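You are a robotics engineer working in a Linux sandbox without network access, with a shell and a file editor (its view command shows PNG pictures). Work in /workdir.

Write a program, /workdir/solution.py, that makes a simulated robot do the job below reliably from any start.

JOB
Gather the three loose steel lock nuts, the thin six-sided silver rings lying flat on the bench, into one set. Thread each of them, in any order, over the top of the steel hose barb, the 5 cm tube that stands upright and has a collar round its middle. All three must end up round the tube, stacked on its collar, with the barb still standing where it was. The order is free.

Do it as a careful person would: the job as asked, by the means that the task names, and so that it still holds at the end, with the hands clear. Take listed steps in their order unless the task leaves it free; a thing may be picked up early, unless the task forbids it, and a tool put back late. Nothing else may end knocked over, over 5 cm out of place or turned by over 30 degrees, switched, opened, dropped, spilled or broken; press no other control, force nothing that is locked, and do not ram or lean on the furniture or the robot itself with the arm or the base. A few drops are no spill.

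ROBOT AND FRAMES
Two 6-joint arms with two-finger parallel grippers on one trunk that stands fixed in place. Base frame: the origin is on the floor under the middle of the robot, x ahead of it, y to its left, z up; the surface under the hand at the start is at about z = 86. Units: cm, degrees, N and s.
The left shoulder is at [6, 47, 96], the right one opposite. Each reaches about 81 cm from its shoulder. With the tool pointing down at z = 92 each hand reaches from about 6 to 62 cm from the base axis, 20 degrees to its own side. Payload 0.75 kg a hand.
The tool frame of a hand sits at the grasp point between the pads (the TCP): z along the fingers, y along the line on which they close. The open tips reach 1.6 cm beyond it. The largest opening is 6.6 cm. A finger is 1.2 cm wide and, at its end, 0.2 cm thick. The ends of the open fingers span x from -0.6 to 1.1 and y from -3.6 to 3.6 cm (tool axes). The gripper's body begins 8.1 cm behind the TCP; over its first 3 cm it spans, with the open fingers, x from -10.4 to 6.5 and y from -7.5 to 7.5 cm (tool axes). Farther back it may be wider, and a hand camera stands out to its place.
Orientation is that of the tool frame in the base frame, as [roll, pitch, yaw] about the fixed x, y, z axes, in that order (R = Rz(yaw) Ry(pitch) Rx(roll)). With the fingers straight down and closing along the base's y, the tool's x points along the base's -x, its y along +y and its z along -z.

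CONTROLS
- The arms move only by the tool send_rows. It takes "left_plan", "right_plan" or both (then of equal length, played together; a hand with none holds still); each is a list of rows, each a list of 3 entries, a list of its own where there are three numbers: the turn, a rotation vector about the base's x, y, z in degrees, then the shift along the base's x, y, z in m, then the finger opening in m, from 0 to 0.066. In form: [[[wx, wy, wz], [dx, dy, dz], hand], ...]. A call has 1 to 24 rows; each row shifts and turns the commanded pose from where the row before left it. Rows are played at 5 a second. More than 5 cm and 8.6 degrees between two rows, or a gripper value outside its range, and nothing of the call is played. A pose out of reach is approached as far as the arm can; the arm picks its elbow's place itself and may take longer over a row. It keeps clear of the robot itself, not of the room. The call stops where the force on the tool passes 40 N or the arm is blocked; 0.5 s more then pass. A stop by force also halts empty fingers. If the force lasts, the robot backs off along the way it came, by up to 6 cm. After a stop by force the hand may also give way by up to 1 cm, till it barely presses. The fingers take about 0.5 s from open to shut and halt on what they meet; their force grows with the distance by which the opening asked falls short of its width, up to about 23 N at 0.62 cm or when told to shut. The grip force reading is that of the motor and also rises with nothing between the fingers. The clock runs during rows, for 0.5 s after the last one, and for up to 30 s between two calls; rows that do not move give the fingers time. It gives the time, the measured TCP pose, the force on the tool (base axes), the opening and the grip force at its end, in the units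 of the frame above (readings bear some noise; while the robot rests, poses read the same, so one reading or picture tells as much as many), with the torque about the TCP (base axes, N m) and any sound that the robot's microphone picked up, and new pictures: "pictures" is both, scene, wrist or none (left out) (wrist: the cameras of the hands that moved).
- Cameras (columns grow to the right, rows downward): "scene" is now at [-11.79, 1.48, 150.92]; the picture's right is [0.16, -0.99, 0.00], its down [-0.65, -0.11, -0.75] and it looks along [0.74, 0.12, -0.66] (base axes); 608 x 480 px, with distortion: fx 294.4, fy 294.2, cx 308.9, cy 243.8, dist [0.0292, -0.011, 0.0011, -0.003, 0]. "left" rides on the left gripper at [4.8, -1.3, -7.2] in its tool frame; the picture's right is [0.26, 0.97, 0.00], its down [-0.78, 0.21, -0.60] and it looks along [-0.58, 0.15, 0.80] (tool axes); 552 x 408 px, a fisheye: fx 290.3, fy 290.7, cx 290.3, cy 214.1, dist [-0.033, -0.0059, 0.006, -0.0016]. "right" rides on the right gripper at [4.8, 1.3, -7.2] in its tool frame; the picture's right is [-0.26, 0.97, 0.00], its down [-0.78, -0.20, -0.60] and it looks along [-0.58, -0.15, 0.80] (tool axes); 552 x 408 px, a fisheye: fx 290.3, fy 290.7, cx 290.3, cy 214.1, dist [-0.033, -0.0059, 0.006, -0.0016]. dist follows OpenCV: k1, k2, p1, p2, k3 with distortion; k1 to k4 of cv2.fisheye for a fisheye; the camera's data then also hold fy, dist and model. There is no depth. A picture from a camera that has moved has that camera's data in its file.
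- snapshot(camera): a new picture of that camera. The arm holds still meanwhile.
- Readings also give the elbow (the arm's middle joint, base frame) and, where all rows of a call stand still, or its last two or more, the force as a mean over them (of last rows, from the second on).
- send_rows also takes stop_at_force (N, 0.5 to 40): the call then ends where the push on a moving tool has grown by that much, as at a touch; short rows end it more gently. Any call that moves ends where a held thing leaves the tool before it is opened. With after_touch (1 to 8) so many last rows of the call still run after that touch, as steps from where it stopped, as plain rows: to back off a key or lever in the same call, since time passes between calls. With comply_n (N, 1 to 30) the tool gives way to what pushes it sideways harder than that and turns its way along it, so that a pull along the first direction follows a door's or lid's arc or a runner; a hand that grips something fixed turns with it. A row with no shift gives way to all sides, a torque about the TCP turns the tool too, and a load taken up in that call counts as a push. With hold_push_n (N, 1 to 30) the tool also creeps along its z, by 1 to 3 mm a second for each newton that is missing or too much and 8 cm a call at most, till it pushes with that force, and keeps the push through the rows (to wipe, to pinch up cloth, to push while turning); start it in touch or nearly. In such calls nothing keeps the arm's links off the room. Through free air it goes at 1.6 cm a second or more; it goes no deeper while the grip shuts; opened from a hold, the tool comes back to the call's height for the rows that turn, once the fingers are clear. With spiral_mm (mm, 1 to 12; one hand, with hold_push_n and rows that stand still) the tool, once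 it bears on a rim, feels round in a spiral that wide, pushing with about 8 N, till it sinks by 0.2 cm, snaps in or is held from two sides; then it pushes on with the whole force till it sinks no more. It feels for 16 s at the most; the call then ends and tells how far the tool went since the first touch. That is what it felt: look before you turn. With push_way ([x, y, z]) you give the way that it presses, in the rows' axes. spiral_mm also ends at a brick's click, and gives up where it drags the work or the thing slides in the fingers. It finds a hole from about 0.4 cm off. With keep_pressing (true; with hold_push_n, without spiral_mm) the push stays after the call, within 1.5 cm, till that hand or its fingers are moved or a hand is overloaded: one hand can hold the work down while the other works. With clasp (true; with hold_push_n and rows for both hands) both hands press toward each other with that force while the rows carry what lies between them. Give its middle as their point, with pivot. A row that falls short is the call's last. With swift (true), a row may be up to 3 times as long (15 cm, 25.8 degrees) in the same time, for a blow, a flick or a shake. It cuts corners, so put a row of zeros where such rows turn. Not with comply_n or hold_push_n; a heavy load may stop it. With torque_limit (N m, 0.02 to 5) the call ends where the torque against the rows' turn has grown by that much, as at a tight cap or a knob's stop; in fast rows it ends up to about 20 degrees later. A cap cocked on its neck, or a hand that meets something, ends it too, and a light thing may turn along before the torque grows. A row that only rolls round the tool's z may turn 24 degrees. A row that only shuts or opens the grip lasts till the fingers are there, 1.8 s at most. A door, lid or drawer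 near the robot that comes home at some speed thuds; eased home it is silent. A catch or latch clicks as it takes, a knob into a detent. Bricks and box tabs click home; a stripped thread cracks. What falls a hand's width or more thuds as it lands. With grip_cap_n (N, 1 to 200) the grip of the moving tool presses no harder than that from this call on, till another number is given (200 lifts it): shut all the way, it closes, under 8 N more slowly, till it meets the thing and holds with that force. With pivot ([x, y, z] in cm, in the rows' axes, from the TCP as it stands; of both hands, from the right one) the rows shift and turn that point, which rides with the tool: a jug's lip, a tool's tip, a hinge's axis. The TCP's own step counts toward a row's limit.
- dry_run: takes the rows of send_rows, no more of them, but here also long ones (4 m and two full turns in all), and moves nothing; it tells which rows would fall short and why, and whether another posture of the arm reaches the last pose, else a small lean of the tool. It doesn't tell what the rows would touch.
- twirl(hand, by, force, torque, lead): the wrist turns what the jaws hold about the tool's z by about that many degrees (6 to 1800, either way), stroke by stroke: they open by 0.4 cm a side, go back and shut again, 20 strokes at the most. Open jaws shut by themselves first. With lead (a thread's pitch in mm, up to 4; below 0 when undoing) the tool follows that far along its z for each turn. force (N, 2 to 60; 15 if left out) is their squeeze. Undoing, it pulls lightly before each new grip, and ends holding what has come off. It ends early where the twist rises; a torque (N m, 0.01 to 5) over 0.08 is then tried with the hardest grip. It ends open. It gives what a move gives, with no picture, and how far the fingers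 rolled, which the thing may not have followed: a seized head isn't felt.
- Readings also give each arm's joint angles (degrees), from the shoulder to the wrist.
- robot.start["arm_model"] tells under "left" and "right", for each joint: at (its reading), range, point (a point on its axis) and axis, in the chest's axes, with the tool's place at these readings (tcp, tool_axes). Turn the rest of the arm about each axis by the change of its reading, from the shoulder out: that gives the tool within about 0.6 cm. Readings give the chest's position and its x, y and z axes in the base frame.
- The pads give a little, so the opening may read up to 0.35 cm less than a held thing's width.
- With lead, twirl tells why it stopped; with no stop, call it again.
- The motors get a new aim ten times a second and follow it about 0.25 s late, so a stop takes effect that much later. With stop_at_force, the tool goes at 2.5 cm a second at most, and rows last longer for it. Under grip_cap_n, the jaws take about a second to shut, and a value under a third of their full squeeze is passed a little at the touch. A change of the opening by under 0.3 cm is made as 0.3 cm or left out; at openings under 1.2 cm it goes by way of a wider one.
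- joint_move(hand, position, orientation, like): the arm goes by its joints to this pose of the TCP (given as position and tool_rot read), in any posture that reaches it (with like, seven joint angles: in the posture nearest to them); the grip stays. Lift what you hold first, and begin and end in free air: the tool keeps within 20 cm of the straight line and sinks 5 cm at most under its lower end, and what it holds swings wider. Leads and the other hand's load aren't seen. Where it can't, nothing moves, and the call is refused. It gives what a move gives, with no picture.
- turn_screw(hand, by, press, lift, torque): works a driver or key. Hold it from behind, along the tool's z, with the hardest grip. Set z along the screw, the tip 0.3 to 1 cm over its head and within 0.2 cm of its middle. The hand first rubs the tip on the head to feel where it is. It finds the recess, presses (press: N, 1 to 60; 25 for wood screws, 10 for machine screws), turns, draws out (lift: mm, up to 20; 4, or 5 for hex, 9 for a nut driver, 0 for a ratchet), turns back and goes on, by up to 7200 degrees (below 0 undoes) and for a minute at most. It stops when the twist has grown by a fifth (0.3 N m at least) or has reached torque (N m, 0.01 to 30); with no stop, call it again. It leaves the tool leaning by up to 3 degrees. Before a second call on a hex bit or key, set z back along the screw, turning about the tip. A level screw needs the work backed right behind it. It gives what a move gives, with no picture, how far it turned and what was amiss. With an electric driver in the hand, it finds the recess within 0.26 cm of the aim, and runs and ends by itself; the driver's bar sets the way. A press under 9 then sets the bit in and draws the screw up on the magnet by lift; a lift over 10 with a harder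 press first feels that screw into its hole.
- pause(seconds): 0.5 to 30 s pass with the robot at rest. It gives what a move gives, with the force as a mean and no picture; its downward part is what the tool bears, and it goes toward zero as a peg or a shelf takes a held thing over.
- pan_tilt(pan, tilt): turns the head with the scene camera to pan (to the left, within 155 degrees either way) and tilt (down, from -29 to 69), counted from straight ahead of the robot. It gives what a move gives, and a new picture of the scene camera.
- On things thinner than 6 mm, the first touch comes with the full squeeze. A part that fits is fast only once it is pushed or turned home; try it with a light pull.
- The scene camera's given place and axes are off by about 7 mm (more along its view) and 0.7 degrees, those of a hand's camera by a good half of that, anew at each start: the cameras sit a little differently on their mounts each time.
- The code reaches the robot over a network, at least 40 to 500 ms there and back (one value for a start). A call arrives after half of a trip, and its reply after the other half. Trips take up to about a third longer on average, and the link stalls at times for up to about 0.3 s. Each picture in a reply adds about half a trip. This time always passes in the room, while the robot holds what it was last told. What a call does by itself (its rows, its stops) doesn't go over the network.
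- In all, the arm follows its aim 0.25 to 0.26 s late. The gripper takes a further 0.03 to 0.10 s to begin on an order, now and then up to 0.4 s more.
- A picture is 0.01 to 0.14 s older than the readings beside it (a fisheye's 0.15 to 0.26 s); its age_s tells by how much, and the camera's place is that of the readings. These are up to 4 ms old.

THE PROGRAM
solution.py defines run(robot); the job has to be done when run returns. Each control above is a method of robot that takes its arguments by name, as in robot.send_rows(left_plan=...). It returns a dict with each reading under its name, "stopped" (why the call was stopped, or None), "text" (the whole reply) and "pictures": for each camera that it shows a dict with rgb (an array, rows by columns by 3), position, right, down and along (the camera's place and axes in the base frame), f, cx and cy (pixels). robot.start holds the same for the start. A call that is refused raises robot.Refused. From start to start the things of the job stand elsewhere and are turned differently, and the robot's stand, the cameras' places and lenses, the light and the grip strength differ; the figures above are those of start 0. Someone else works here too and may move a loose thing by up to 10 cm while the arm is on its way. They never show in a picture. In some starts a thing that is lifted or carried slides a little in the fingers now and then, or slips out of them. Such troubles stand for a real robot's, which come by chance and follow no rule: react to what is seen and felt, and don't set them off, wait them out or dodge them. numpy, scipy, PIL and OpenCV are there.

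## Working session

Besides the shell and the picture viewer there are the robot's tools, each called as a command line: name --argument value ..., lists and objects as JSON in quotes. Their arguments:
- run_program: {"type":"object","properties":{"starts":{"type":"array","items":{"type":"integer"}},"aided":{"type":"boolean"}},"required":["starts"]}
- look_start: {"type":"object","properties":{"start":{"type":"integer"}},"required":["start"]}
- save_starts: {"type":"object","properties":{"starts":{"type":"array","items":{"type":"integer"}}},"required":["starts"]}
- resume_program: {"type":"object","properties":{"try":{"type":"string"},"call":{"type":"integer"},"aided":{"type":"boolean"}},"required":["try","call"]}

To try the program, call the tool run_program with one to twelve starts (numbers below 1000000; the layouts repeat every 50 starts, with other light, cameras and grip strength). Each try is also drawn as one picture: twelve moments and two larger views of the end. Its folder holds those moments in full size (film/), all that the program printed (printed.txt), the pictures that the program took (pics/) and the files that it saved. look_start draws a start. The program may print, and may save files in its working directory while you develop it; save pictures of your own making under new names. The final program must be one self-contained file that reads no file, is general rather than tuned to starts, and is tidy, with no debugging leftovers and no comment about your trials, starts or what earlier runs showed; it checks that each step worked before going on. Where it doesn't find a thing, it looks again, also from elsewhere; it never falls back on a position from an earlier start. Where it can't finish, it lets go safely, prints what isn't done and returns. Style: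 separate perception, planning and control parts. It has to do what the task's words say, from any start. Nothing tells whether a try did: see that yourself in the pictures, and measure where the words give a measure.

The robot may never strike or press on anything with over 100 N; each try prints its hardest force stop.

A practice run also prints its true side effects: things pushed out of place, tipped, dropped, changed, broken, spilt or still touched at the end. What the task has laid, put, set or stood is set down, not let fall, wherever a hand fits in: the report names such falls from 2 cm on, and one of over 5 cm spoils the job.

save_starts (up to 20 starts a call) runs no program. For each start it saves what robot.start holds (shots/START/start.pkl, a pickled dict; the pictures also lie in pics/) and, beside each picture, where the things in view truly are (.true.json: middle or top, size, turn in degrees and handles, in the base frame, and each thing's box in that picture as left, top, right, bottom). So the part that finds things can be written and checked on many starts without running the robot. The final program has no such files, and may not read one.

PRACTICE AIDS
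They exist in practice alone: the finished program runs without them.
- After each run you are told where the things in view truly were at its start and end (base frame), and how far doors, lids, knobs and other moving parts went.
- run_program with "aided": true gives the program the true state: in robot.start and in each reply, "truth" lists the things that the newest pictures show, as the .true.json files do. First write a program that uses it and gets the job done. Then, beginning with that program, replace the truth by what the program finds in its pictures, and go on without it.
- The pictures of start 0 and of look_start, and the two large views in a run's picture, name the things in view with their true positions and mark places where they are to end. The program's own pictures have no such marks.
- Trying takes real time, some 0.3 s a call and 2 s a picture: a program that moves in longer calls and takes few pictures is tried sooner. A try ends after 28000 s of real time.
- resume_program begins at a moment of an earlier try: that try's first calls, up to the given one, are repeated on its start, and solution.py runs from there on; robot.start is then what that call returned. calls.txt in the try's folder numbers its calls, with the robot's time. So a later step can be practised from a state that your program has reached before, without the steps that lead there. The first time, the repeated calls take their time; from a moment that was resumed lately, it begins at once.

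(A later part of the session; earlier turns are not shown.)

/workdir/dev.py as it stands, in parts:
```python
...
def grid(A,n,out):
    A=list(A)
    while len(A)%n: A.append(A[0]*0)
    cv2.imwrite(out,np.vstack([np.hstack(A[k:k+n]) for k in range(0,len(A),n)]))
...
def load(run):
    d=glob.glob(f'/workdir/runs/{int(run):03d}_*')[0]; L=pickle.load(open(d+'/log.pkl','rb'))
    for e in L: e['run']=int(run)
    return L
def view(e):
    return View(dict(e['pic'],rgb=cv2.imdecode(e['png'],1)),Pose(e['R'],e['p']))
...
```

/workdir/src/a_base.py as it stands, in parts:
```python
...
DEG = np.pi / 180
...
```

run_program --starts '[6]' --aided true

```text
start 6: the program ran to its end; ended at 498 s after 228 calls; force stops 0; side effects: none; picture: runs/011_start6/film.png
truly, at the start (base frame, cm): steel lock nut middle [32.1, -2.2, 86.2], turned -119.0 degrees; steel hose barb middle [34.3, 6.4, 88.6], turned -27.0 degrees; steel lock nut middle [28.0, -6.4, 86.2], turned -150.0 degrees; steel lock nut middle [23.1, 10.2, 86.2], turned 82.0 degrees; parts scale tare button middle [48.9, 31.0, 87.9], slid to -0.0 (shut 0.0, open 0.2); bronze bush middle [53.3, 1.0, 86.5], turned -90.0 degrees; brass fork contact middle [57.5, 6.8, 86.6], turned -166.0 degrees; blue plastic cradle middle [54.4, -1.6, 86.4], turned -113.0 degrees; nickel pipe union middle [58.8, 4.6, 86.7], turned 173.0 degrees; white plastic roller middle [57.4, 0.3, 86.5], turned -68.0 degrees; threaded brass nipple middle [57.1, -2.7, 86.9], turned 178.0 degrees; threaded nickel sleeve middle [60.3, 0.2, 86.7], turned -174.0 degrees; knurled brass screw middle [63.5, 5.8, 86.5], turned -168.0 degrees; brass nozzle middle [60.6, -3.4, 86.7], turned -171.0 degrees; brass nozzle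 middle [54.8, -24.1, 87.1], turned 164.0 degrees; green tray for passed parts middle [52.5, -27.5, 87.1], turned -90.0 degrees
truly, at the end (base frame, cm): steel lock nut middle [34.2, 6.5, 89.0], turned -153.0 degrees; steel hose barb middle [34.3, 6.4, 88.6], turned -27.0 degrees; steel lock nut middle [34.2, 6.5, 88.6], turned -162.0 degrees; steel lock nut middle [34.2, 6.3, 89.4], turned 27.0 degrees; green tray for passed parts middle [52.5, -27.5, 87.1], turned -90.0 degrees; brass nozzle middle [54.7, -29.9, 87.1], turned 90.0 degrees; brass nozzle middle [54.8, -27.4, 87.1], turned -42.0 degrees; sponge middle [40.0, 63.0, 87.6]; brass nozzle middle [54.8, -24.1, 87.1], turned 164.0 degrees; parts scale middle [57.5, 36.5, 86.9], turned -90.0 degrees; ink pad middle [50.0, -59.0, 86.7], turned -90.0 degrees; pen middle [59.2, -42.5, 86.5], turned -86.0 degrees; threaded brass nipple middle [52.6, 57.1, 87.3], turned 46.0 degrees; steel tray for unwashed parts middle [54.5, 56.5, 86.9], turned -90.0 degrees; brass nozzle middle [57.1, 53.1, 87.1], turned -116.0 degrees; lid of the ink pad middle [57.3, -59.0, 86.4], turned to 180.0 degrees (shut 0.0, open 180.0)
truly, parts that move: parts scale tare button slides from 0 (shut) to 2 (open) mm: -0 at the start, -0 to -0 on the way, -0 at the end; lid of the ink pad turns from 0 (shut) to 180 (open) degrees: 180 at the start, 180 to 180 on the way, 180 at the end
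542256963405882 0.02483304690594498 0.9166666865348816
 474.0 r settle     tip [34.75  5.74 91.97] miss [-0.    0.01 -0.09] q [-0.01 -0.12  0.06  0.02 -0.04 -0.36] w 1.72 [-12.0, -19.4, -2.7]
 474.8 r LOOK 52 thread off [-0.   -0.04  0.08 -2.67  0.46  0.98] ((117, 103), 0.32) [-0.   -0.01 -0.    0.01  0.    0.01] w 1.72 [('nut', 34.2, 6.5, 89.0, 0), ('arb', 34.3, 6.4, 88.6, 0), ('nut', 34.2, 6.5, 88.6, 0), ('nut', 34.2, 6.4, 92.0, 0)]
       likeness 0.9614633609298704
 476.5 r settle     tip [34.77  5.76 91.55] miss [ 0.01  0.02 -0.02] q [-0.05  0.   -0.04  0.15  0.14 -0.27] w 1.72 [2.1, 1.4, 5.9]
 478.1 r enter      tip [34.78  5.74 91.07] miss [ 0.02 -0.    0.11] q [ 0.03  0.17 -0.16 -0.1   0.18  0.24] w 1.72 [1.4, 3.2, 6.3]
 479.9 r enter      tip [34.85  5.8  90.4 ] miss [0.09 0.06 0.04] q [ 0.04 -0.1   0.2   0.01  0.03  0.1 ] w 1.72 [2.3, 2.6, 5.6]
 480.7 r LOOK 53 enter off [-0.   -0.04  0.08 -2.67  0.45  0.99] ((135, 120), 0.27) [ 0.   -0.01  0.    0.    0.02 -0.03] w 1.72 [('nut', 34.2, 6.5, 89.0, 0), ('arb', 34.3, 6.4, 88.6, 0), ('nut', 34.2, 6.5, 88.6, 0), ('nut', 34.3, 6.4, 90.3, 0)]
       enter [ 0.09  0.05 -0.8 ] [(array([ 0.03, -0.03,  0.8 ]), 1.2516289949417114)]
 482.6 r seat       tip [34.87  5.8  90.06] miss [0.07 0.04 0.09] q [ 0.05 -0.02  0.17 -0.06 -0.06  0.24] w 1.72 [1.0, 3.0, 5.8]
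 484.2 r seat       tip [34.78  5.71 89.42] miss [ 0.02 -0.03 -0.15] q [ 0.02 -0.01 -0.29 -0.02  0.36 -0.02] w 1.72 [4.5, 3.6, 6.5]
 485.0 r LOOK 54 seat off [-0.   -0.04  0.08 -2.67  0.45  0.99] ((141, 116), 0.35) [-0.01  0.   -0.   -0.01 -0.02 -0.01] w 1.72 [('nut', 34.2, 6.5, 89.0, 0), ('arb', 34.3, 6.4, 88.6, 0), ('nut', 34.2, 6.5, 88.6, 0), ('nut', 34.2, 6.3, 89.4, 0)]
 489.2 r seat       tip [34.83  5.74 92.44] miss [ 0.07  0.   -0.02] q [-0.04 -0.14  0.26  0.38 -0.15 -0.32] w 3.26 [-1.4, 0.0, -8.6]
 490.6 r rise       tip [34.86  5.68 94.2 ] miss [ 0.02 -0.06 -0.1 ] q [ 0.1   0.16 -0.52 -0.24  0.46  0.37] w 3.26 [-0.1, 1.5, -9.4]
 492.0 r travel     tip [34.57  1.84 94.42] miss [0.03 0.11 0.12] q [-0.02 -0.32  0.84  0.1  -0.73  0.06] w 3.26 [14.0, 19.6, 0.4]
 492.8 r LOOK 55 seat off [-0.   -0.04  0.11 -2.66  0.48  0.99] ((94, 87), 0.27) [ 0.    0.01  0.02 -0.    0.01  0.02] w 3.26 []
       barb (array([34.88,  5.76, 91.1 ]), 1.5636180639266968) [34.77  5.74 91.1 ] 0.9166666865348816
 498.0 r travel     tip [ 26.74 -35.98 102.68] miss [-0.24  0.04  0.62] q [-0.18  1.78 -0.18 -0.07  0.15  0.01] w 3.26 [10.9, 6.0, 3.6]
3 of 3 nuts are on the barb.
```

```bash
cd /workdir; cut -c1-200 runs/011*/printed.txt | grep -v " move \| travel \| rise " | head -230
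```

```text
       mount 0.998424768447876
  17.4 r LOOK 0 look_from off [0. 0. 0. 0. 0. 0.] None  w 6.60 []
  20.8 r LOOK 1 look_from off [-0.   -0.01  0.06 -2.79  0.44  0.88] ((134, 125), 0.3) [ 0.01 -0.01 -0.    0.02  0.01  0.01] w 6.60 []
  23.3 r LOOK 2 look_from off [-0.   -0.09  0.1  -2.85  0.51  0.95] ((129, 103), 0.39) [ 0.    0.02  0.02 -0.    0.   -0.  ] w 6.60 []
  26.0 r LOOK 3 look_from off [-0.   -0.11  0.06 -2.87  0.48  1.08] ((52, 48), 0.37) [-0.01  0.   -0.   -0.01 -0.    0.  ] w 6.60 []
  29.3 r LOOK 4 look_from off [-0.   -0.03  0.05 -2.83  0.43  1.11] ((37, 36), 0.24) [ 0.01  0.01  0.    0.02 -0.01  0.01] w 6.60 []
  32.5 r LOOK 5 look_from off [-0.   -0.04  0.07 -2.72  0.46  1.08] ((67, 55), 0.33) [ 0.   -0.01 -0.01  0.01 -0.   -0.  ] w 6.60 [('nut', 32.1, -2.2, 86.2, 0)]
  35.6 r LOOK 6 look_from off [-0.   -0.01  0.02 -2.67  0.51  0.98] ((79, 59), 0.3) [-0.01 -0.01  0.   -0.01  0.03 -0.03] w 6.60 []
  39.0 r LOOK 7 look_from off [-0.   -0.02  0.02 -2.69  0.54  1.01] ((78, 67), 0.29) [-0.01  0.02  0.01 -0.   -0.    0.02] w 6.60 []
       barb votes None 1.1 [(0, 23.9, -27.9, 0.74), (0, 23.9, -26.4, 0.69), (0, 24.0, -17.4, 0.66), (0, 29.5, -19.7, 0.59), (0, 26.4, -21.4, 0.54), (0, 39.5, -27.4, 0.51), (0, 39.6, -24.3, 0.37), (0, 
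       mount 1.0
  55.5 l LOOK 8 look_from off [0. 0. 0. 0. 0. 0.] None  w 6.60 []
  68.4 l LOOK 9 look_from off [0. 0. 0. 0. 0. 0.] None  w 6.60 []
  80.2 l LOOK 10 look_from off [0. 0. 0. 0. 0. 0.] None  w 6.60 []
  92.2 l LOOK 11 look_from off [0. 0. 0. 0. 0. 0.] None  w 6.60 []
 103.7 l LOOK 12 look_from off [0. 0. 0. 0. 0. 0.] None  w 6.60 []
 115.3 l LOOK 13 look_from off [0. 0. 0. 0. 0. 0.] None  w 6.60 [('arb', 34.3, 6.4, 88.6, 0)]
 128.0 l LOOK 14 look_from off [0. 0. 0. 0. 0. 0.] None  w 6.60 []
 139.4 l LOOK 15 look_from off [0. 0. 0. 0. 0. 0.] None  w 6.60 []
       barb votes None 1.1 [(0, 23.7, 24.8, 0.89), (0, 39.7, 23.2, 0.71), (0, 25.9, 19.9, 0.63), (0, 39.6, 26.3, 0.61), (0, 29.0, 18.3, 0.49), (0, 23.5, 20.2, 0.31), (0, 38.2, 31.9, 0.3), (0, 38.0, 34
 153.6 l LOOK 16 look_from off [0. 0. 0. 0. 0. 0.] None  w 6.60 []
       barb votes None 1.1 [(0, 34.7, 6.9, 1.51), (0, 41.5, 0.0, 0.8), (0, 29.2, 0.7, 0.53), (0, 31.5, -1.5, 0.45), (0, 42.1, 2.4, 0.39), (0, 42.0, 5.4, 0.32), (0, 41.7, 3.7, 0.31), (0, 42.5, 7.8, 0.3
 167.6 l LOOK 17 look_from off [0. 0. 0. 0. 0. 0.] ((20, 11), 0.68) [-0.01 -0.    0.   -0.01  0.01 -0.01] w 6.60 []
       barb votes None 1.1 [(0, 34.7, 6.9, 1.51), (0, 41.5, 0.0, 0.8), (0, 29.2, 0.7, 0.53), (0, 31.5, -1.5, 0.45), (0, 42.1, 2.4, 0.39), (0, 42.0, 5.4, 0.32), (0, 41.7, 3.7, 0.31), (0, 42.5, 7.8, 0.3
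 182.0 l LOOK 18 look_from off [0. 0. 0. 0. 0. 0.] None  w 6.60 []
       barb votes None 1.1 [(0, 34.7, 6.9, 1.51), (0, 41.5, 0.0, 0.8), (0, 29.2, 0.7, 0.53), (0, 31.5, -1.5, 0.45), (0, 42.1, 2.4, 0.39), (0, 42.0, 5.4, 0.32), (0, 41.7, 3.7, 0.31), (0, 42.5, 7.8, 0.3
 198.2 r LOOK 19 look_from off [-0.   -0.    0.01 -2.73  0.55  1.04] ((56, 38), 0.42) [ 0.01 -0.01  0.    0.    0.02 -0.01] w 6.60 []
       barb votes None 1.1 [(0, 31.7, -9.8, 0.62), (0, 41.5, -15.6, 0.61), (0, 41.3, -12.7, 0.59), (0, 29.3, -11.6, 0.51), (0, 26.5, -12.7, 0.36), (0, 30.9, -8.2, 0.33), (0, 27.0, -15.4, 0.29), (0, 45
 214.2 l LOOK 20 look_from off [-0.   -0.01  0.13 -4.26 -0.8   4.59] ((25, 23), 0.26) [-0.01  0.    0.   -0.01 -0.   -0.  ] w 6.60 []
       barb votes None 1.1 [(0, 34.7, 6.9, 1.51), (0, 41.5, 0.0, 0.8), (0, 29.2, 0.7, 0.53), (0, 31.5, -1.5, 0.45), (0, 42.1, 2.4, 0.39), (0, 42.0, 5.4, 0.32), (0, 41.7, 3.7, 0.31), (0, 42.5, 7.8, 0.3
 231.1 r LOOK 21 look_from off [-0.   -0.    0.   -2.73  0.55  1.05] ((64, 47), 0.41) [-0.01 -0.    0.    0.01  0.01  0.01] w 6.60 []
       barb votes None 1.1 [(0, 31.7, -9.8, 0.62), (0, 41.5, -15.6, 0.61), (0, 41.3, -12.7, 0.59), (0, 29.3, -11.6, 0.51), (0, 26.5, -12.7, 0.36), (0, 30.9, -8.2, 0.33), (0, 27.0, -15.4, 0.29), (0, 45
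 247.4 l LOOK 22 look_from off [-0.    0.15 -0.06 -4.2  -0.67  4.65] ((64, 57), 0.26) [ 0.02  0.    0.    0.02  0.02 -0.01] w 6.60 []
       barb votes [35.5   7.34 91.1 ] 3.3932360410690308 [(0, 34.1, 6.9, 1.9), (0, 30.5, 2.7, 0.7), (0, 21.8, -7.3, 0.69), (0, 24.0, -4.9, 0.57), (0, 21.7, -3.3, 0.53), (0, 29.3, 5.1, 0.52), (0, 20.9,
       map {'left': array([35.5 ,  7.34, 91.1 ])} [([27.5, -6.6], 0.35, np.float64(0.043)), ([22.6, 11.5], 0.43, np.float64(0.004)), ([31.6, -1.1], 0.27, np.float64(0.031)), ([33.8, 7.5], 0.2, np.floa
 257.8 l LOOK 23 sight off [-0.    0.18 -0.09 -4.18 -0.65  4.63] ((72, 61), 0.24) [-0.    0.02 -0.    0.02 -0.02  0.01] w 6.60 [('nut', 23.1, 10.2, 86.2, 0)]
       seen [([24.25, 10.91], 0.27, np.float64(0.045), 25)]
Trying again: there is no room to grip the nut
 277.1 r LOOK 24 sight off [-0.    0.01  0.01 -2.7   0.54  1.03] ((24, 22), 0.33) [ 0.    0.01  0.    0.01 -0.01 -0.01] w 6.60 [('nut', 23.1, 10.2, 86.2, 0)]
       seen [([23.74, 9.76], 0.29, np.float64(0.043), 22)]
       grip 142.31916736632556 13.0 1.6493235394085488 6.437623615143578
 283.4 r pick       tip [23.79  9.32 89.3 ] miss [ 0.   -0.09 -0.23] q [ 0.02 -0.38  0.32  0.03 -0.39  0.18] w 3.30 [-11.4, -29.1, -2.7]
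 284.1 r LOOK 25 sight off [-0.   -0.02  0.08 -2.69  0.51  1.03] ((47, 39), 0.33) [ 0.01  0.02 -0.    0.01 -0.04  0.01] w 3.30 [('nut', 23.1, 10.2, 86.2, 0)]
       seen [([23.72, 9.72], 0.28, np.float64(0.055), 22)]
 286.3 r pick       tip [23.81  9.71 87.48] miss [-0.06  0.1   0.25] q [-0.04 -0.24  0.9  -0.14 -0.59  0.21] w 3.30 [2.8, 3.0, 5.8]
 287.1 r LOOK 26 sight off [-0.   -0.02  0.08 -2.69  0.51  1.03] ((74, 65), 0.35) [-0.01  0.    0.    0.01 -0.    0.01] w 3.30 [('nut', 23.1, 10.2, 86.2, 0)]
       seen [([23.71, 9.74], 0.26, np.float64(0.058), 22)]
 289.1 r settle     tip [23.8   9.6  86.37] miss [-0.06 -0.02 -0.46] q [ 0.   -0.21 -0.5  -0.14  0.48  0.01] w 3.30 [7.1, 14.9, 3.9]
 290.4 r settle     tip [23.98  9.7  86.92] miss [0.12 0.07 0.09] q [-0.01 -0.33  0.86  0.28 -0.41 -0.26] w 3.30 [5.7, 11.4, 4.4]
 291.6 r settle     tip [23.75  9.57 86.49] miss [-0.1  -0.06 -0.43] q [-0.05 -0.22 -0.4  -0.07  0.26  0.02] w 3.30 [-8.5, -21.3, -4.8]
 292.8 r settle     tip [23.83  9.54 86.52] miss [-0.03 -0.08 -0.4 ] q [-0.05 -0.15 -0.44  0.16  0.3   0.28] w 3.30 [-4.9, -10.9, -3.3]
 294.0 r settle     tip [23.84  9.57 86.77] miss [-0.02 -0.05 -0.15] q [-0.03 -0.06 -0.15  0.09  0.03 -0.08] w 3.30 [-7.5, -19.0, -4.9]
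 296.0 r pick       tip [23.9   9.69 86.09] miss [0.04 0.07 0.26] q [ 0.07 -0.21  0.87 -0.16 -0.62 -0.  ] w 3.25 [6.5, 15.1, 11.4]
 302.4 r pick       tip [23.82  9.55 87.5 ] miss [-0.04 -0.07 -0.53] q [ 0.01 -0.14 -0.73 -0.05  0.55 -0.05] w 1.75 [-4.6, -12.3, -7.1]
 308.4 r put_down   tip [26.06  2.01 89.03] miss [-0.06  0.16  0.5 ] q [-0.08  0.21  0.58 -0.11 -0.54 -0.2 ] w 1.75 [1.0, 2.7, 6.8]
 310.5 r put_down   tip [26.16  1.94 87.13] miss [0.05 0.09 0.3 ] q [ 0.09  0.14  0.29 -0.21 -0.24  0.1 ] w 1.75 [0.0, 3.4, 5.2]
 312.9 r put_down   tip [26.21  1.86 86.1 ] miss [0.09 0.01 0.17] q [ 0.06  0.33 -0.26  0.04  0.35  0.01] w 1.75 [4.2, 6.6, 9.7]
 317.5 r put_down   tip [26.1   1.72 88.09] miss [-0.02 -0.13 -0.44] q [ 0.03 -0.17 -0.56  0.01  0.49 -0.16] w 3.35 [-0.4, -0.2, -8.8]
 318.3 r LOOK 27 sight off [-0.   -0.02  0.08 -2.69  0.51  1.03] None  w 3.35 [('nut', 25.6, 2.5, 86.2, 0)]
       seen [([26.07, 2.06], 0.35, np.float64(0.054), 7)]
 326.3 r LOOK 28 sight off [-0.   -0.02  0.08 -2.69  0.51  1.03] None  w 6.60 [('nut', 28.0, -6.4, 86.2, 0)]
       seen [([26.12, 1.99], 0.32, np.float64(0.046), 10), ([28.4, -6.94], 0.25, np.float64(0.047), 29), ([32.56, -2.78], 0.22, np.float64(0.043), 0)]
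       grip 89.19350459884632 27.0 21.929870202096183 12.020225125233507
 331.5 r pick       tip [28.46 -6.83 89.72] miss [0.05 0.13 0.16] q [ 0.02 -0.03  0.32 -0.16 -0.18  0.25] w 3.30 [1.1, 1.8, 6.7]
 332.3 r LOOK 29 sight off [-0.   -0.01  0.07 -2.69  0.52  1.03] ((82, 63), 0.42) [-0.01  0.01 -0.01 -0.01 -0.02 -0.01] w 3.30 [('nut', 28.0, -6.4, 86.2, 0)]
       seen [([26.11, 1.96], 0.37, np.float64(0.055), 8), ([28.39, -6.95], 0.33, np.float64(0.073), 29), ([32.52, -2.79], 0.29, np.float64(0.058), 1)]
 334.5 r pick       tip [28.48 -6.92 87.38] miss [0.09 0.05 0.12] q [ 0.13 -0.07  0.39  0.03 -0.45 -0.03] w 3.30 [1.6, 1.2, 7.5]
 335.3 r LOOK 30 sight off [-0.   -0.03  0.09 -2.69  0.5   1.02] ((98, 81), 0.34) [-0.01 -0.02  0.    0.01 -0.01  0.03] w 3.30 [('nut', 28.0, -6.4, 86.2, 0)]
       seen [([32.5, -2.8], 0.34, np.float64(0.062), 1), ([28.41, -6.91], 0.29, np.float64(0.064), 26), ([26.1, 2.03], 0.2, np.float64(0.066), 9)]
 337.5 r settle     tip [28.44 -6.93 86.83] miss [ 0.03  0.01 -0.03] q [-0.02 -0.01 -0.09  0.    0.25 -0.09] w 3.30 [0.1, -1.2, 5.5]
 339.5 r pick       tip [28.44 -6.89 86.16] miss [0.03 0.04 0.29] q [-0.04  0.32  0.16  0.39 -0.24 -0.47] w 3.30 [3.4, -0.5, 11.3]
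 346.0 r pick       tip [28.29 -6.99 87.97] miss [-0.12 -0.06 -0.1 ] q [-0.08  0.18 -0.59 -0.39  0.63  0.22] w 1.73 [0.0, -0.1, -10.4]
 351.0 r LOOK 31 thread off [-0.   -0.03  0.09 -2.69  0.5   1.02] None  w 1.73 [('nut', 32.1, -2.2, 86.2, 0), ('nut', 33.4, 2.4, 94.2, 0)]
       barb (array([34.95,  5.74, 91.1 ]), 1.5769113302230835) [34.85  5.74 91.1 ] 0.8958333134651184
 352.8 r thread     tip [34.3   3.05 92.42] miss [ 0.09 -0.05 -0.04] q [ 0.12 -0.12  0.17 -0.03 -0.21 -0.16] w 1.73 [-9.2, -13.9, -0.5]
 353.6 r LOOK 32 thread off [-0.   -0.03  0.08 -2.7   0.49  1.02] ((126, 110), 0.3) [-0.01  0.01  0.01  0.01 -0.01  0.04] w 1.73 [('nut', 33.8, 3.6, 92.4, 0)]
       barb (array([34.97,  5.78, 91.1 ]), 1.3974134922027588) [34.86  5.79 91.1 ] 0.9375
       hold -0.08724745195755665 0.031817241034957526 -0.058808707477915764 0.019893185730340095 1.0
 355.5 r settle     tip [34.8   5.79 91.9 ] miss [-0.05 -0.07 -0.17] q [ 0.03  0.14 -0.6  -0.19  0.51  0.3 ] w 1.73 [-11.0, -18.5, -2.7]
 356.3 r LOOK 33 thread off [-0.   -0.03  0.08 -2.7   0.49  1.02] ((104, 93), 0.3) [-0.   -0.   -0.01  0.01 -0.01  0.01] w 1.73 [('arb', 34.3, 6.4, 88.6, 0), ('nut', 34.2, 6.4, 91.9, 0)]
       likeness 0.9686365830910301
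 358.0 r settle     tip [34.95  6.14 91.94] miss [0.11 0.28 0.38] q [-0.05  0.07  0.35 -0.08  0.4   0.15] w 1.73 [-4.0, -8.4, 2.3]
 359.4 r settle     tip [34.87  5.79 91.38] miss [ 0.02 -0.07 -0.18] q [-0.01 -0.15  0.01  0.24 -0.11 -0.12] w 1.73 [-1.5, -0.6, 3.8]
 361.1 r enter      tip [34.88  5.87 91.1 ] miss [0.04 0.01 0.14] q [-0.01 -0.03  0.36  0.2  -0.4   0.03] w 1.73 [0.9, 4.6, 5.7]
 362.9 r enter      tip [34.93  5.89 90.52] miss [0.09 0.03 0.16] q [ 0.02 -0.1   0.53  0.22 -0.48 -0.04] w 1.73 [1.2, 1.2, 6.1]
 363.6 r LOOK 34 enter off [-0.   -0.03  0.08 -2.7   0.48  1.02] ((135, 122), 0.28) [ 0.01 -0.01 -0.   -0.01 -0.01 -0.01] w 1.73 [('arb', 34.3, 6.4, 88.6, 0), ('nut', 34.3, 6.5, 90.5, 1)]
       enter [ 0.08  0.02 -0.67] [(array([ 0.08, -0.05,  0.67]), 1.2520062923431396)]
 365.9 r seat       tip [34.98  5.91 89.72] miss [0.1  0.04 0.09] q [ 0.02 -0.22  0.63  0.23 -0.56 -0.  ] w 1.73 [1.3, 3.4, 6.3]
 367.9 r seat       tip [34.84  5.98 88.85] miss [-0.    0.12  0.09] q [-0.14 -0.22  0.62  0.38 -0.49 -0.38] w 1.73 [1.6, 1.2, 6.1]
 368.7 r LOOK 35 seat off [-0.   -0.04  0.09 -2.7   0.48  1.02] ((128, 106), 0.35) [-0.02 -0.01  0.    0.    0.02 -0.  ] w 1.73 [('arb', 34.3, 6.4, 88.6, 0), ('nut', 34.3, 6.5, 88.8, 1)]
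 372.9 r seat       tip [34.77  5.83 91.93] miss [-0.07 -0.03 -0.54] q [-0.11 -0.6   0.25  0.31 -0.38 -0.47] w 3.34 [0.7, 1.5, -8.5]
 376.7 r LOOK 36 seat off [-0.   -0.06  0.09 -2.7   0.47  1.01] ((77, 68), 0.28) [ 0.01  0.01  0.   -0.01 -0.   -0.01] w 3.34 [('nut', 32.1, -2.2, 86.2, 0)]
       barb (array([34.94,  5.78, 91.1 ]), 1.6078875064849854) [34.86  5.77 91.1 ] 1.0
 381.7 r LOOK 37 sight off [-0.   -0.06  0.08 -2.69  0.47  1.01] ((69, 58), 0.3) [-0.01 -0.   -0.01 -0.01 -0.03 -0.01] w 6.60 [('nut', 32.1, -2.2, 86.2, 0)]
       seen [([26.02, 2.0], 0.31, np.float64(0.024), 5), ([32.53, -2.81], 0.23, np.float64(0.041), 0)]
       grip 119.63823872662705 27.0 12.20314813156967 6.140390956074131
 386.5 r pick       tip [32.67 -2.76 89.73] miss [0.13 0.07 0.17] q [ 0.1  -0.02  0.32 -0.09 -0.15  0.26] w 3.30 [2.1, 2.8, 5.9]
 387.2 r LOOK 38 sight off [-0.   -0.06  0.09 -2.69  0.47  1.01] ((80, 66), 0.35) [-0.    0.01  0.01 -0.    0.02 -0.02] w 3.30 [('nut', 32.1, -2.2, 86.2, 0)]
       seen [([26.02, 2.03], 0.38, np.float64(0.031), 6), ([32.56, -2.78], 0.25, np.float64(0.052), 0)]
 389.2 r pick       tip [32.61 -2.77 87.32] miss [0.04 0.04 0.06] q [ 0.12  0.07 -0.12 -0.41  0.17  0.54] w 3.30 [3.0, 1.8, 6.1]
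 390.0 r LOOK 39 sight off [-0.   -0.06  0.09 -2.69  0.47  1.01] ((109, 93), 0.38) [ 0.    0.    0.   -0.01 -0.02  0.02] w 3.30 [('nut', 32.1, -2.2, 86.2, 0)]
       seen [([25.99, 2.03], 0.44, np.float64(0.03), 5), ([32.55, -2.77], 0.26, np.float64(0.078), 0)]
 391.8 r settle     tip [32.48 -2.81 86.82] miss [-0.08 -0.02 -0.04] q [ 0.02 -0.01 -0.12 -0.23 -0.05 -0.12] w 3.30 [-2.4, -4.1, 4.6]
 393.0 r settle     tip [32.54 -2.72 86.8 ] miss [-0.02  0.08 -0.02] q [-0.08  0.   -0.06 -0.07  0.24  0.2 ] w 3.30 [-8.0, -10.3, 1.8]
 395.0 r pick       tip [32.54 -2.81 86.19] miss [-0.02 -0.01  0.32] q [ 0.11  0.46 -0.27 -0.38  0.01  0.29] w 3.33 [1.0, 1.1, 7.8]
 401.4 r pick       tip [32.43 -2.84 87.84] miss [-0.13 -0.05 -0.22] q [-0.12 -0.09 -0.23  0.11  0.11 -0.05] w 1.72 [0.4, -0.1, -10.5]
 406.6 r LOOK 40 thread off [-0.   -0.06  0.09 -2.69  0.47  1.01] None  w 1.72 [('nut', 34.0, 2.4, 94.4, 1)]
       barb (array([34.93,  5.78, 91.1 ]), 1.369339942932129) [34.83  5.79 91.1 ] 0.875
 408.4 r thread     tip [34.5   3.07 92.5 ] miss [-0.16 -0.01  0.04] q [-0.1   0.06  0.02 -0.02 -0.29  0.09] w 1.72 [-10.2, -16.3, -0.9]
 409.2 r LOOK 41 thread off [-0.   -0.05  0.1  -2.69  0.48  1.01] ((136, 122), 0.28) [-0.    0.01 -0.    0.01 -0.01 -0.01] w 1.72 [('nut', 33.9, 3.8, 92.5, 0), ('arb', 34.3, 6.4, 88.6, 0)]
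       barb (array([34.92,  5.79, 91.1 ]), 1.438867449760437) [34.81  5.76 91.1 ] 0.8958333134651184
       hold -0.016521515874497964 0.025579151016942577 -0.05301823823071861 0.014135380462123658 1.0
 411.2 r settle     tip [34.66  5.72 92.01] miss [-0.12 -0.03 -0.05] q [-0.11  0.34 -0.75 -0.01  0.66  0.03] w 1.72 [-12.0, -18.7, -3.6]
 412.4 r settle     tip [34.81  5.72 91.9 ] miss [ 0.03 -0.04 -0.11] q [-0.05 -0.15  0.16  0.35 -0.18 -0.51] w 1.72 [-9.6, -12.4, -0.6]
 413.2 r LOOK 42 thread off [-0.   -0.05  0.09 -2.69  0.47  1.01] ((103, 93), 0.29) [ 0.01  0.01  0.    0.   -0.02 -0.  ] w 1.72 [('nut', 34.3, 6.4, 91.9, 1), ('arb', 34.3, 6.4, 88.6, 0), ('nut', 34.2
       likeness 0.9503304318664882
 414.9 r settle     tip [34.91  5.81 91.6 ] miss [0.12 0.06 0.04] q [-0.01 -0.14  0.33  0.28 -0.04 -0.36] w 1.72 [1.3, 2.5, 6.7]
 416.1 r settle     tip [34.88  5.77 91.35] miss [ 0.1   0.02 -0.25] q [ 0.01 -0.21 -0.13  0.11  0.42 -0.02] w 1.72 [12.3, 19.6, -0.4]
 417.3 r settle     tip [34.81  5.82 91.39] miss [0.03 0.07 0.04] q [ 0.02 -0.02  0.05 -0.13  0.14 -0.04] w 1.72 [9.5, 16.3, -2.1]
 418.9 r enter      tip [34.88  5.76 90.86] miss [ 0.1   0.01 -0.11] q [ 0.03 -0.05 -0.16  0.07  0.39  0.12] w 1.72 [0.3, 0.3, 5.3]
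 420.5 r enter      tip [34.95  5.8  90.39] miss [0.17 0.04 0.02] q [ 0.05 -0.18  0.36  0.24 -0.04 -0.13] w 1.72 [2.7, 3.0, 6.4]
 421.3 r LOOK 43 enter off [-0.   -0.05  0.09 -2.69  0.47  1.01] ((131, 113), 0.29) [ 0.   -0.01 -0.   -0.    0.01 -0.01] w 1.72 [('nut', 34.4, 6.4, 90.3, 0), ('arb', 34.3, 6.4, 88.6, 0), ('nut', 34.3
       enter [ 0.16  0.03 -0.81] [(array([ 0.02, -0.03,  0.81]), 1.2294076681137085)]
 423.2 r seat       tip [34.96  5.8  89.77] miss [0.1  0.03 0.01] q [-0.01 -0.06  0.12  0.25  0.1  -0.4 ] w 1.72 [1.2, 2.8, 6.7]
 425.0 r seat       tip [34.78  5.85 89.03] miss [ 0.    0.1  -0.13] q [-0.04 -0.33  0.35 -0.   -0.12 -0.05] w 1.72 [-3.1, -5.3, 3.4]
 425.8 r LOOK 44 seat off [-0.   -0.04  0.09 -2.69  0.47  1.01] ((134, 123), 0.31) [-0.    0.01  0.   -0.01 -0.01  0.01] w 1.72 [('nut', 34.2, 6.5, 89.0, 0), ('arb', 34.3, 6.4, 88.6, 0), ('nut', 34.2,
 430.3 r seat       tip [34.82  5.75 92.17] miss [ 0.04  0.   -0.29] q [ 0.04 -0.51  0.46  0.05 -0.43 -0.36] w 3.32 [0.3, 1.1, -8.9]
 434.1 r LOOK 45 seat off [-0.   -0.03  0.08 -2.69  0.47  1.01] ((96, 93), 0.25) [ 0.   -0.01 -0.01  0.01  0.    0.  ] w 3.32 []
       barb (array([34.89,  5.73, 91.1 ]), 1.54270339012146) [34.79  5.72 91.1 ] 0.9375
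 439.2 r LOOK 46 sight off [-0.   -0.03  0.09 -2.69  0.46  1.01] ((93, 81), 0.34) [-0.   -0.    0.    0.   -0.    0.01] w 6.60 []
       seen [([26.09, 2.01], 0.33, np.float64(0.031), 6)]
Trying again: no nut lies where one was expected
 443.4 r LOOK 47 sight off [-0.   -0.04  0.09 -2.67  0.46  0.99] ((107, 97), 0.27) [ 0.    0.01  0.    0.   -0.   -0.02] w 6.60 [('nut', 25.6, 2.5, 86.2, 0)]
       seen [([26.08, 2.04], 0.28, np.float64(0.053), 9)]
       grip 128.75107513901563 27.0 10.741539462951636 3.749073368570597
 448.5 r pick       tip [26.09  2.02 89.59] miss [ 0.   -0.    0.02] q [ 0.01  0.04 -0.05 -0.04  0.03  0.13] w 3.30 [1.3, 3.2, 6.5]
 449.3 r LOOK 48 sight off [-0.   -0.03  0.08 -2.66  0.47  0.99] ((58, 55), 0.3) [-0.    0.   -0.01  0.01 -0.02 -0.02] w 3.30 [('nut', 25.6, 2.5, 86.2, 0)]
       seen [([26.05, 2.04], 0.33, np.float64(0.064), 7)]
 451.4 r pick       tip [26.07  2.09 87.23] miss [ 0.    0.07 -0.04] q [ 0.04 -0.1   0.02 -0.28  0.11  0.52] w 3.30 [2.7, 2.8, 6.5]
 452.2 r LOOK 49 sight off [-0.   -0.04  0.09 -2.66  0.46  0.98] ((75, 64), 0.39) [ 0.   -0.01  0.01  0.01  0.01  0.04] w 3.30 [('nut', 25.6, 2.5, 86.2, 0)]
       seen [([26.1, 2.03], 0.34, np.float64(0.079), 8)]
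 454.0 r settle     tip [26.04  1.96 86.77] miss [-0.08 -0.04 -0.09] q [-0.17 -0.02 -0.03  0.4  -0.02 -0.33] w 3.30 [-2.2, -6.8, 5.0]
 455.2 r settle     tip [26.11  2.02 86.71] miss [-0.01  0.01 -0.07] q [-0.03 -0.11  0.08  0.06 -0.02 -0.29] w 3.30 [-4.3, -6.2, 3.4]
 457.2 r pick       tip [26.22  2.14 86.19] miss [0.1  0.14 0.32] q [ 0.04  0.14  0.37 -0.01 -0.18 -0.32] w 3.33 [2.6, 2.0, 7.9]
 463.9 r pick       tip [26.24  1.95 87.99] miss [ 0.12 -0.06 -0.08] q [ 0.09  0.07 -0.24  0.09  0.33 -0.3 ] w 1.72 [1.7, 1.3, -8.0]
 469.5 r LOOK 50 thread off [-0.   -0.04  0.09 -2.66  0.46  0.98] None  w 1.72 [('nut', 34.1, 2.4, 94.4, 0)]
       barb (array([34.88,  5.78, 91.1 ]), 1.5178278684616089) [34.78  5.75 91.1 ] 0.8541666865348816
 471.3 r thread     tip [34.49  3.11 92.57] miss [-0.12  0.08  0.11] q [-0.19  0.2  -0.18  0.08  0.24 -0.14] w 1.72 [-10.6, -15.8, -1.4]
 472.1 r LOOK 51 thread off [-0.   -0.03  0.08 -2.67  0.46  0.98] ((135, 116), 0.32) [ 0.01  0.01  0.   -0.   -0.03  0.03] w 1.72 [('nut', 34.0, 3.8, 92.6, 0)]
       barb (array([34.89,  5.78, 91.1 ]), 1.4169591665267944) [34.79  5.74 91.1 ] 0.8541666865348816
       hold -0.017231934798599937 0.03225222232011622 -0.06542256963405882 0.02483304690594498 0.9166666865348816
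 474.0 r settle     tip [34.75  5.74 91.97] miss [-0.    0.01 -0.09] q [-0.01 -0.12  0.06  0.02 -0.04 -0.36] w 1.72 [-12.0, -19.4, -2.7]
 474.8 r LOOK 52 thread off [-0.   -0.04  0.08 -2.67  0.46  0.98] ((117, 103), 0.32) [-0.   -0.01 -0.    0.01  0.    0.01] w 1.72 [('nut', 34.2, 6.5, 89.0, 0), ('arb', 34.3, 6.4, 88.6, 0), ('nut', 34.
       likeness 0.9614633609298704
 476.5 r settle     tip [34.77  5.76 91.55] miss [ 0.01  0.02 -0.02] q [-0.05  0.   -0.04  0.15  0.14 -0.27] w 1.72 [2.1, 1.4, 5.9]
 478.1 r enter      tip [34.78  5.74 91.07] miss [ 0.02 -0.    0.11] q [ 0.03  0.17 -0.16 -0.1   0.18  0.24] w 1.72 [1.4, 3.2, 6.3]
 479.9 r enter      tip [34.85  5.8  90.4 ] miss [0.09 0.06 0.04] q [ 0.04 -0.1   0.2   0.01  0.03  0.1 ] w 1.72 [2.3, 2.6, 5.6]
 480.7 r LOOK 53 enter off [-0.   -0.04  0.08 -2.67  0.45  0.99] ((135, 120), 0.27) [ 0.   -0.01  0.    0.    0.02 -0.03] w 1.72 [('nut', 34.2, 6.5, 89.0, 0), ('arb', 34.3, 6.4, 88.6, 0), ('nut', 34.2
       enter [ 0.09  0.05 -0.8 ] [(array([ 0.03, -0.03,  0.8 ]), 1.2516289949417114)]
 482.6 r seat       tip [34.87  5.8  90.06] miss [0.07 0.04 0.09] q [ 0.05 -0.02  0.17 -0.06 -0.06  0.24] w 1.72 [1.0, 3.0, 5.8]
 484.2 r seat       tip [34.78  5.71 89.42] miss [ 0.02 -0.03 -0.15] q [ 0.02 -0.01 -0.29 -0.02  0.36 -0.02] w 1.72 [4.5, 3.6, 6.5]
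 485.0 r LOOK 54 seat off [-0.   -0.04  0.08 -2.67  0.45  0.99] ((141, 116), 0.35) [-0.01  0.   -0.   -0.01 -0.02 -0.01] w 1.72 [('nut', 34.2, 6.5, 89.0, 0), ('arb', 34.3, 6.4, 88.6, 0), ('nut', 34.2,
 489.2 r seat       tip [34.83  5.74 92.44] miss [ 0.07  0.   -0.02] q [-0.04 -0.14  0.26  0.38 -0.15 -0.32] w 3.26 [-1.4, 0.0, -8.6]
 492.8 r LOOK 55 seat off [-0.   -0.04  0.11 -2.66  0.48  0.99] ((94, 87), 0.27) [ 0.    0.01  0.02 -0.    0.01  0.02] w 3.26 []
       barb (array([34.88,  5.76, 91.1 ]), 1.5636180639266968) [34.77  5.74 91.1 ] 0.9166666865348816
3 of 3 nuts are on the barb.
```

View /workdir/runs/011_start6/film.png

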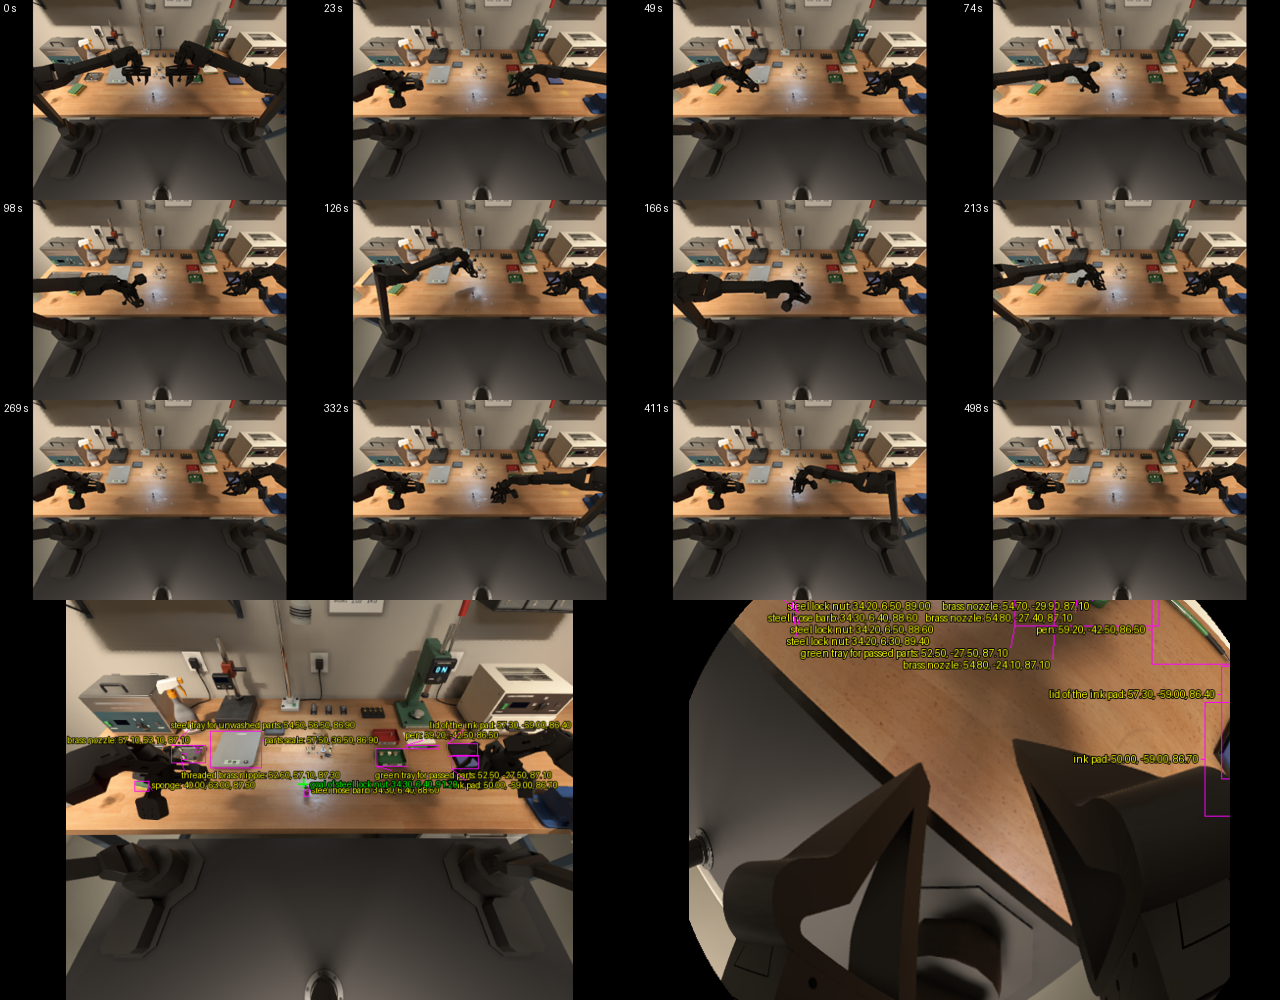

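```bash
cd /workdir; cut -c1-200 runs/011*/printed.txt | grep "^ *[0-9.]* l " | grep -v LOOK | head -30; python - <<'E'
from dev import *
L=load(11)
for e in L[6:23]: print(e['side'],e['joints']/DEG)
grid([cv2.resize(view(e).rgb[...,::-1].astype(np.uint8),None,fx=.6,fy=.6) for e in L[:16]],4,'v/a.png')
E
```

```text
  14.2 l travel     tip [ 26.95  36.07 102.69] miss [-0.03  0.07  0.62] q [ 0.22  1.21  0.24 -0.17  0.02  0.26] w 6.60 [6.1, -8.7, 6.2]
  54.7 l travel     tip [34.75 22.07 97.04] miss [-0.24  0.05 -0.02] q [-0.11  0.31 -0.34 -0.01 -0.11  0.  ] w 6.60 [-10.0, 5.4, -0.7]
  67.7 l travel     tip [34.9  17.06 97.03] miss [-0.07  0.05 -0.03] q [-0.11  0.09 -0.17  0.17 -0.03 -0.23] w 6.60 [-4.2, 5.4, 0.0]
  79.4 l travel     tip [30.11 16.93 97.02] miss [ 0.12 -0.09 -0.05] q [ 0.01 -0.16  0.   -0.09  0.4   0.4 ] w 6.60 [4.4, -6.3, -4.1]
  91.3 l travel     tip [22.97 21.02 97.27] miss [-0.01  0.01  0.2 ] q [-0.05  0.35  0.02  0.07 -0.06 -0.3 ] w 6.60 [5.5, -11.4, 1.9]
 102.9 l travel     tip [22.83  5.04 96.96] miss [-0.18  0.02 -0.1 ] q [-0.16  0.01 -0.18 -0.09  0.01  0.15] w 6.60 [-6.0, 8.6, 0.2]
 114.5 l travel     tip [35.05  3.99 96.85] miss [ 0.07 -0.02 -0.22] q [ 0.11 -0.36  0.2  -0.18 -0.1   0.23] w 6.60 [-4.0, 8.7, -0.6]
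 127.2 l travel     tip [46.9   5.09 96.84] miss [-0.09  0.07 -0.23] q [-0.05 -0.08 -0.17  0.15 -0.13 -0.08] w 6.60 [-10.8, 8.9, -1.7]
 138.6 l travel     tip [47.18 20.95 96.45] miss [ 0.21 -0.05 -0.62] q [ 0.05 -1.05  0.4   0.16 -0.03 -0.48] w 6.60 [13.6, -11.7, 1.3]
 152.8 l travel     tip [36.99  0.19 94.92] miss [-0.    0.16 -0.15] q [ 0.07 -0.04 -0.09  0.15 -0.27  0.17] w 6.60 [-8.3, 11.1, -1.0]
 166.8 l travel     tip [26.98 -0.13 94.83] miss [-0.   -0.14 -0.23] q [-0.07 -0.38  0.11  0.13  0.22 -0.07] w 6.60 [6.2, -18.7, -0.4]
 181.2 l travel     tip [47.    0.   94.98] miss [ 0.01 -0.02 -0.08] q [ 0.   -0.3   0.44  0.01 -0.38  0.04] w 6.60 [-6.7, 4.8, 0.1]
 192.9 l travel     tip [ 26.95  35.99 102.62] miss [-0.03 -0.01  0.55] q [ 0.05  1.13  0.14 -0.13  0.19 -0.4 ] w 6.60 [9.3, -4.4, 2.3]
 213.4 l travel     tip [36.85 12.06 95.14] miss [-0.14  0.03  0.08] q [-0.11  0.33 -0.32  0.02  0.14  0.16] w 6.60 [-9.0, 7.5, 0.8]
 226.1 l travel     tip [ 26.84  35.96 102.3 ] miss [-0.14 -0.04  0.24] q [-0.32  0.84 -0.17  0.03  0.13 -0.19] w 6.60 [6.9, -5.4, 0.8]
 246.6 l travel     tip [27.06 12.08 95.18] miss [0.06 0.06 0.11] q [ 0.05  0.07  0.21  0.31 -0.34 -0.42] w 6.60 [-4.7, 8.2, 0.3]
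 257.0 l travel     tip [22.79 11.51 93.84] miss [ 0.17 -0.05 -0.46] q [-0.07 -0.77  0.12  0.48  0.38 -0.29] w 6.60 [8.2, -11.5, -1.7]
 269.0 l travel     tip [ 26.83  35.87 102.2 ] miss [-0.14 -0.13  0.13] q [ 0.11  0.49 -0.01 -0.7   0.17  0.53] w 6.60 [7.4, -5.3, 2.2]
right [ 40.73  30.41  64.65  17.79  61.95 144.43]
right [ 26.33  10.67  95.79  20.21  51.41 139.75]
left [ 32.9   -8.82 118.73  19.2   48.62 136.93]
left [  53.32   -2.37  111.69  -18.82   48.9  -138.02]
left [ 43.31  -8.14 118.22  19.5   48.08 136.33]
left [  67.63  -22.55  131.03  -20.31   50.53 -133.88]
left [ 61.63   4.1  103.85  18.13  50.11 139.38]
left [  61.48   16.3    87.1   -16.62   54.29 -142.61]
left [ 40.98  29.86  65.68  14.79  61.67 145.79]
left [  38.37   10.89   95.64  -17.51   51.81 -140.46]
left [ 51.53  25.37  76.77  16.    55.39 143.17]
left [  71.57   16.62   90.77  -17.47   50.19 -141.  ]
left [ 44.47  39.72  52.2   14.31  65.04 146.99]
right [ 42.06   7.37 103.31  21.97  46.71 137.36]
left [ 42.34   7.56 103.04  18.68  47.22 138.48]
right [ 51.61  -2.95 116.3   22.72  44.8  135.47]
left [ 51.63  -2.6  115.58  24.12  46.13 131.87]
```

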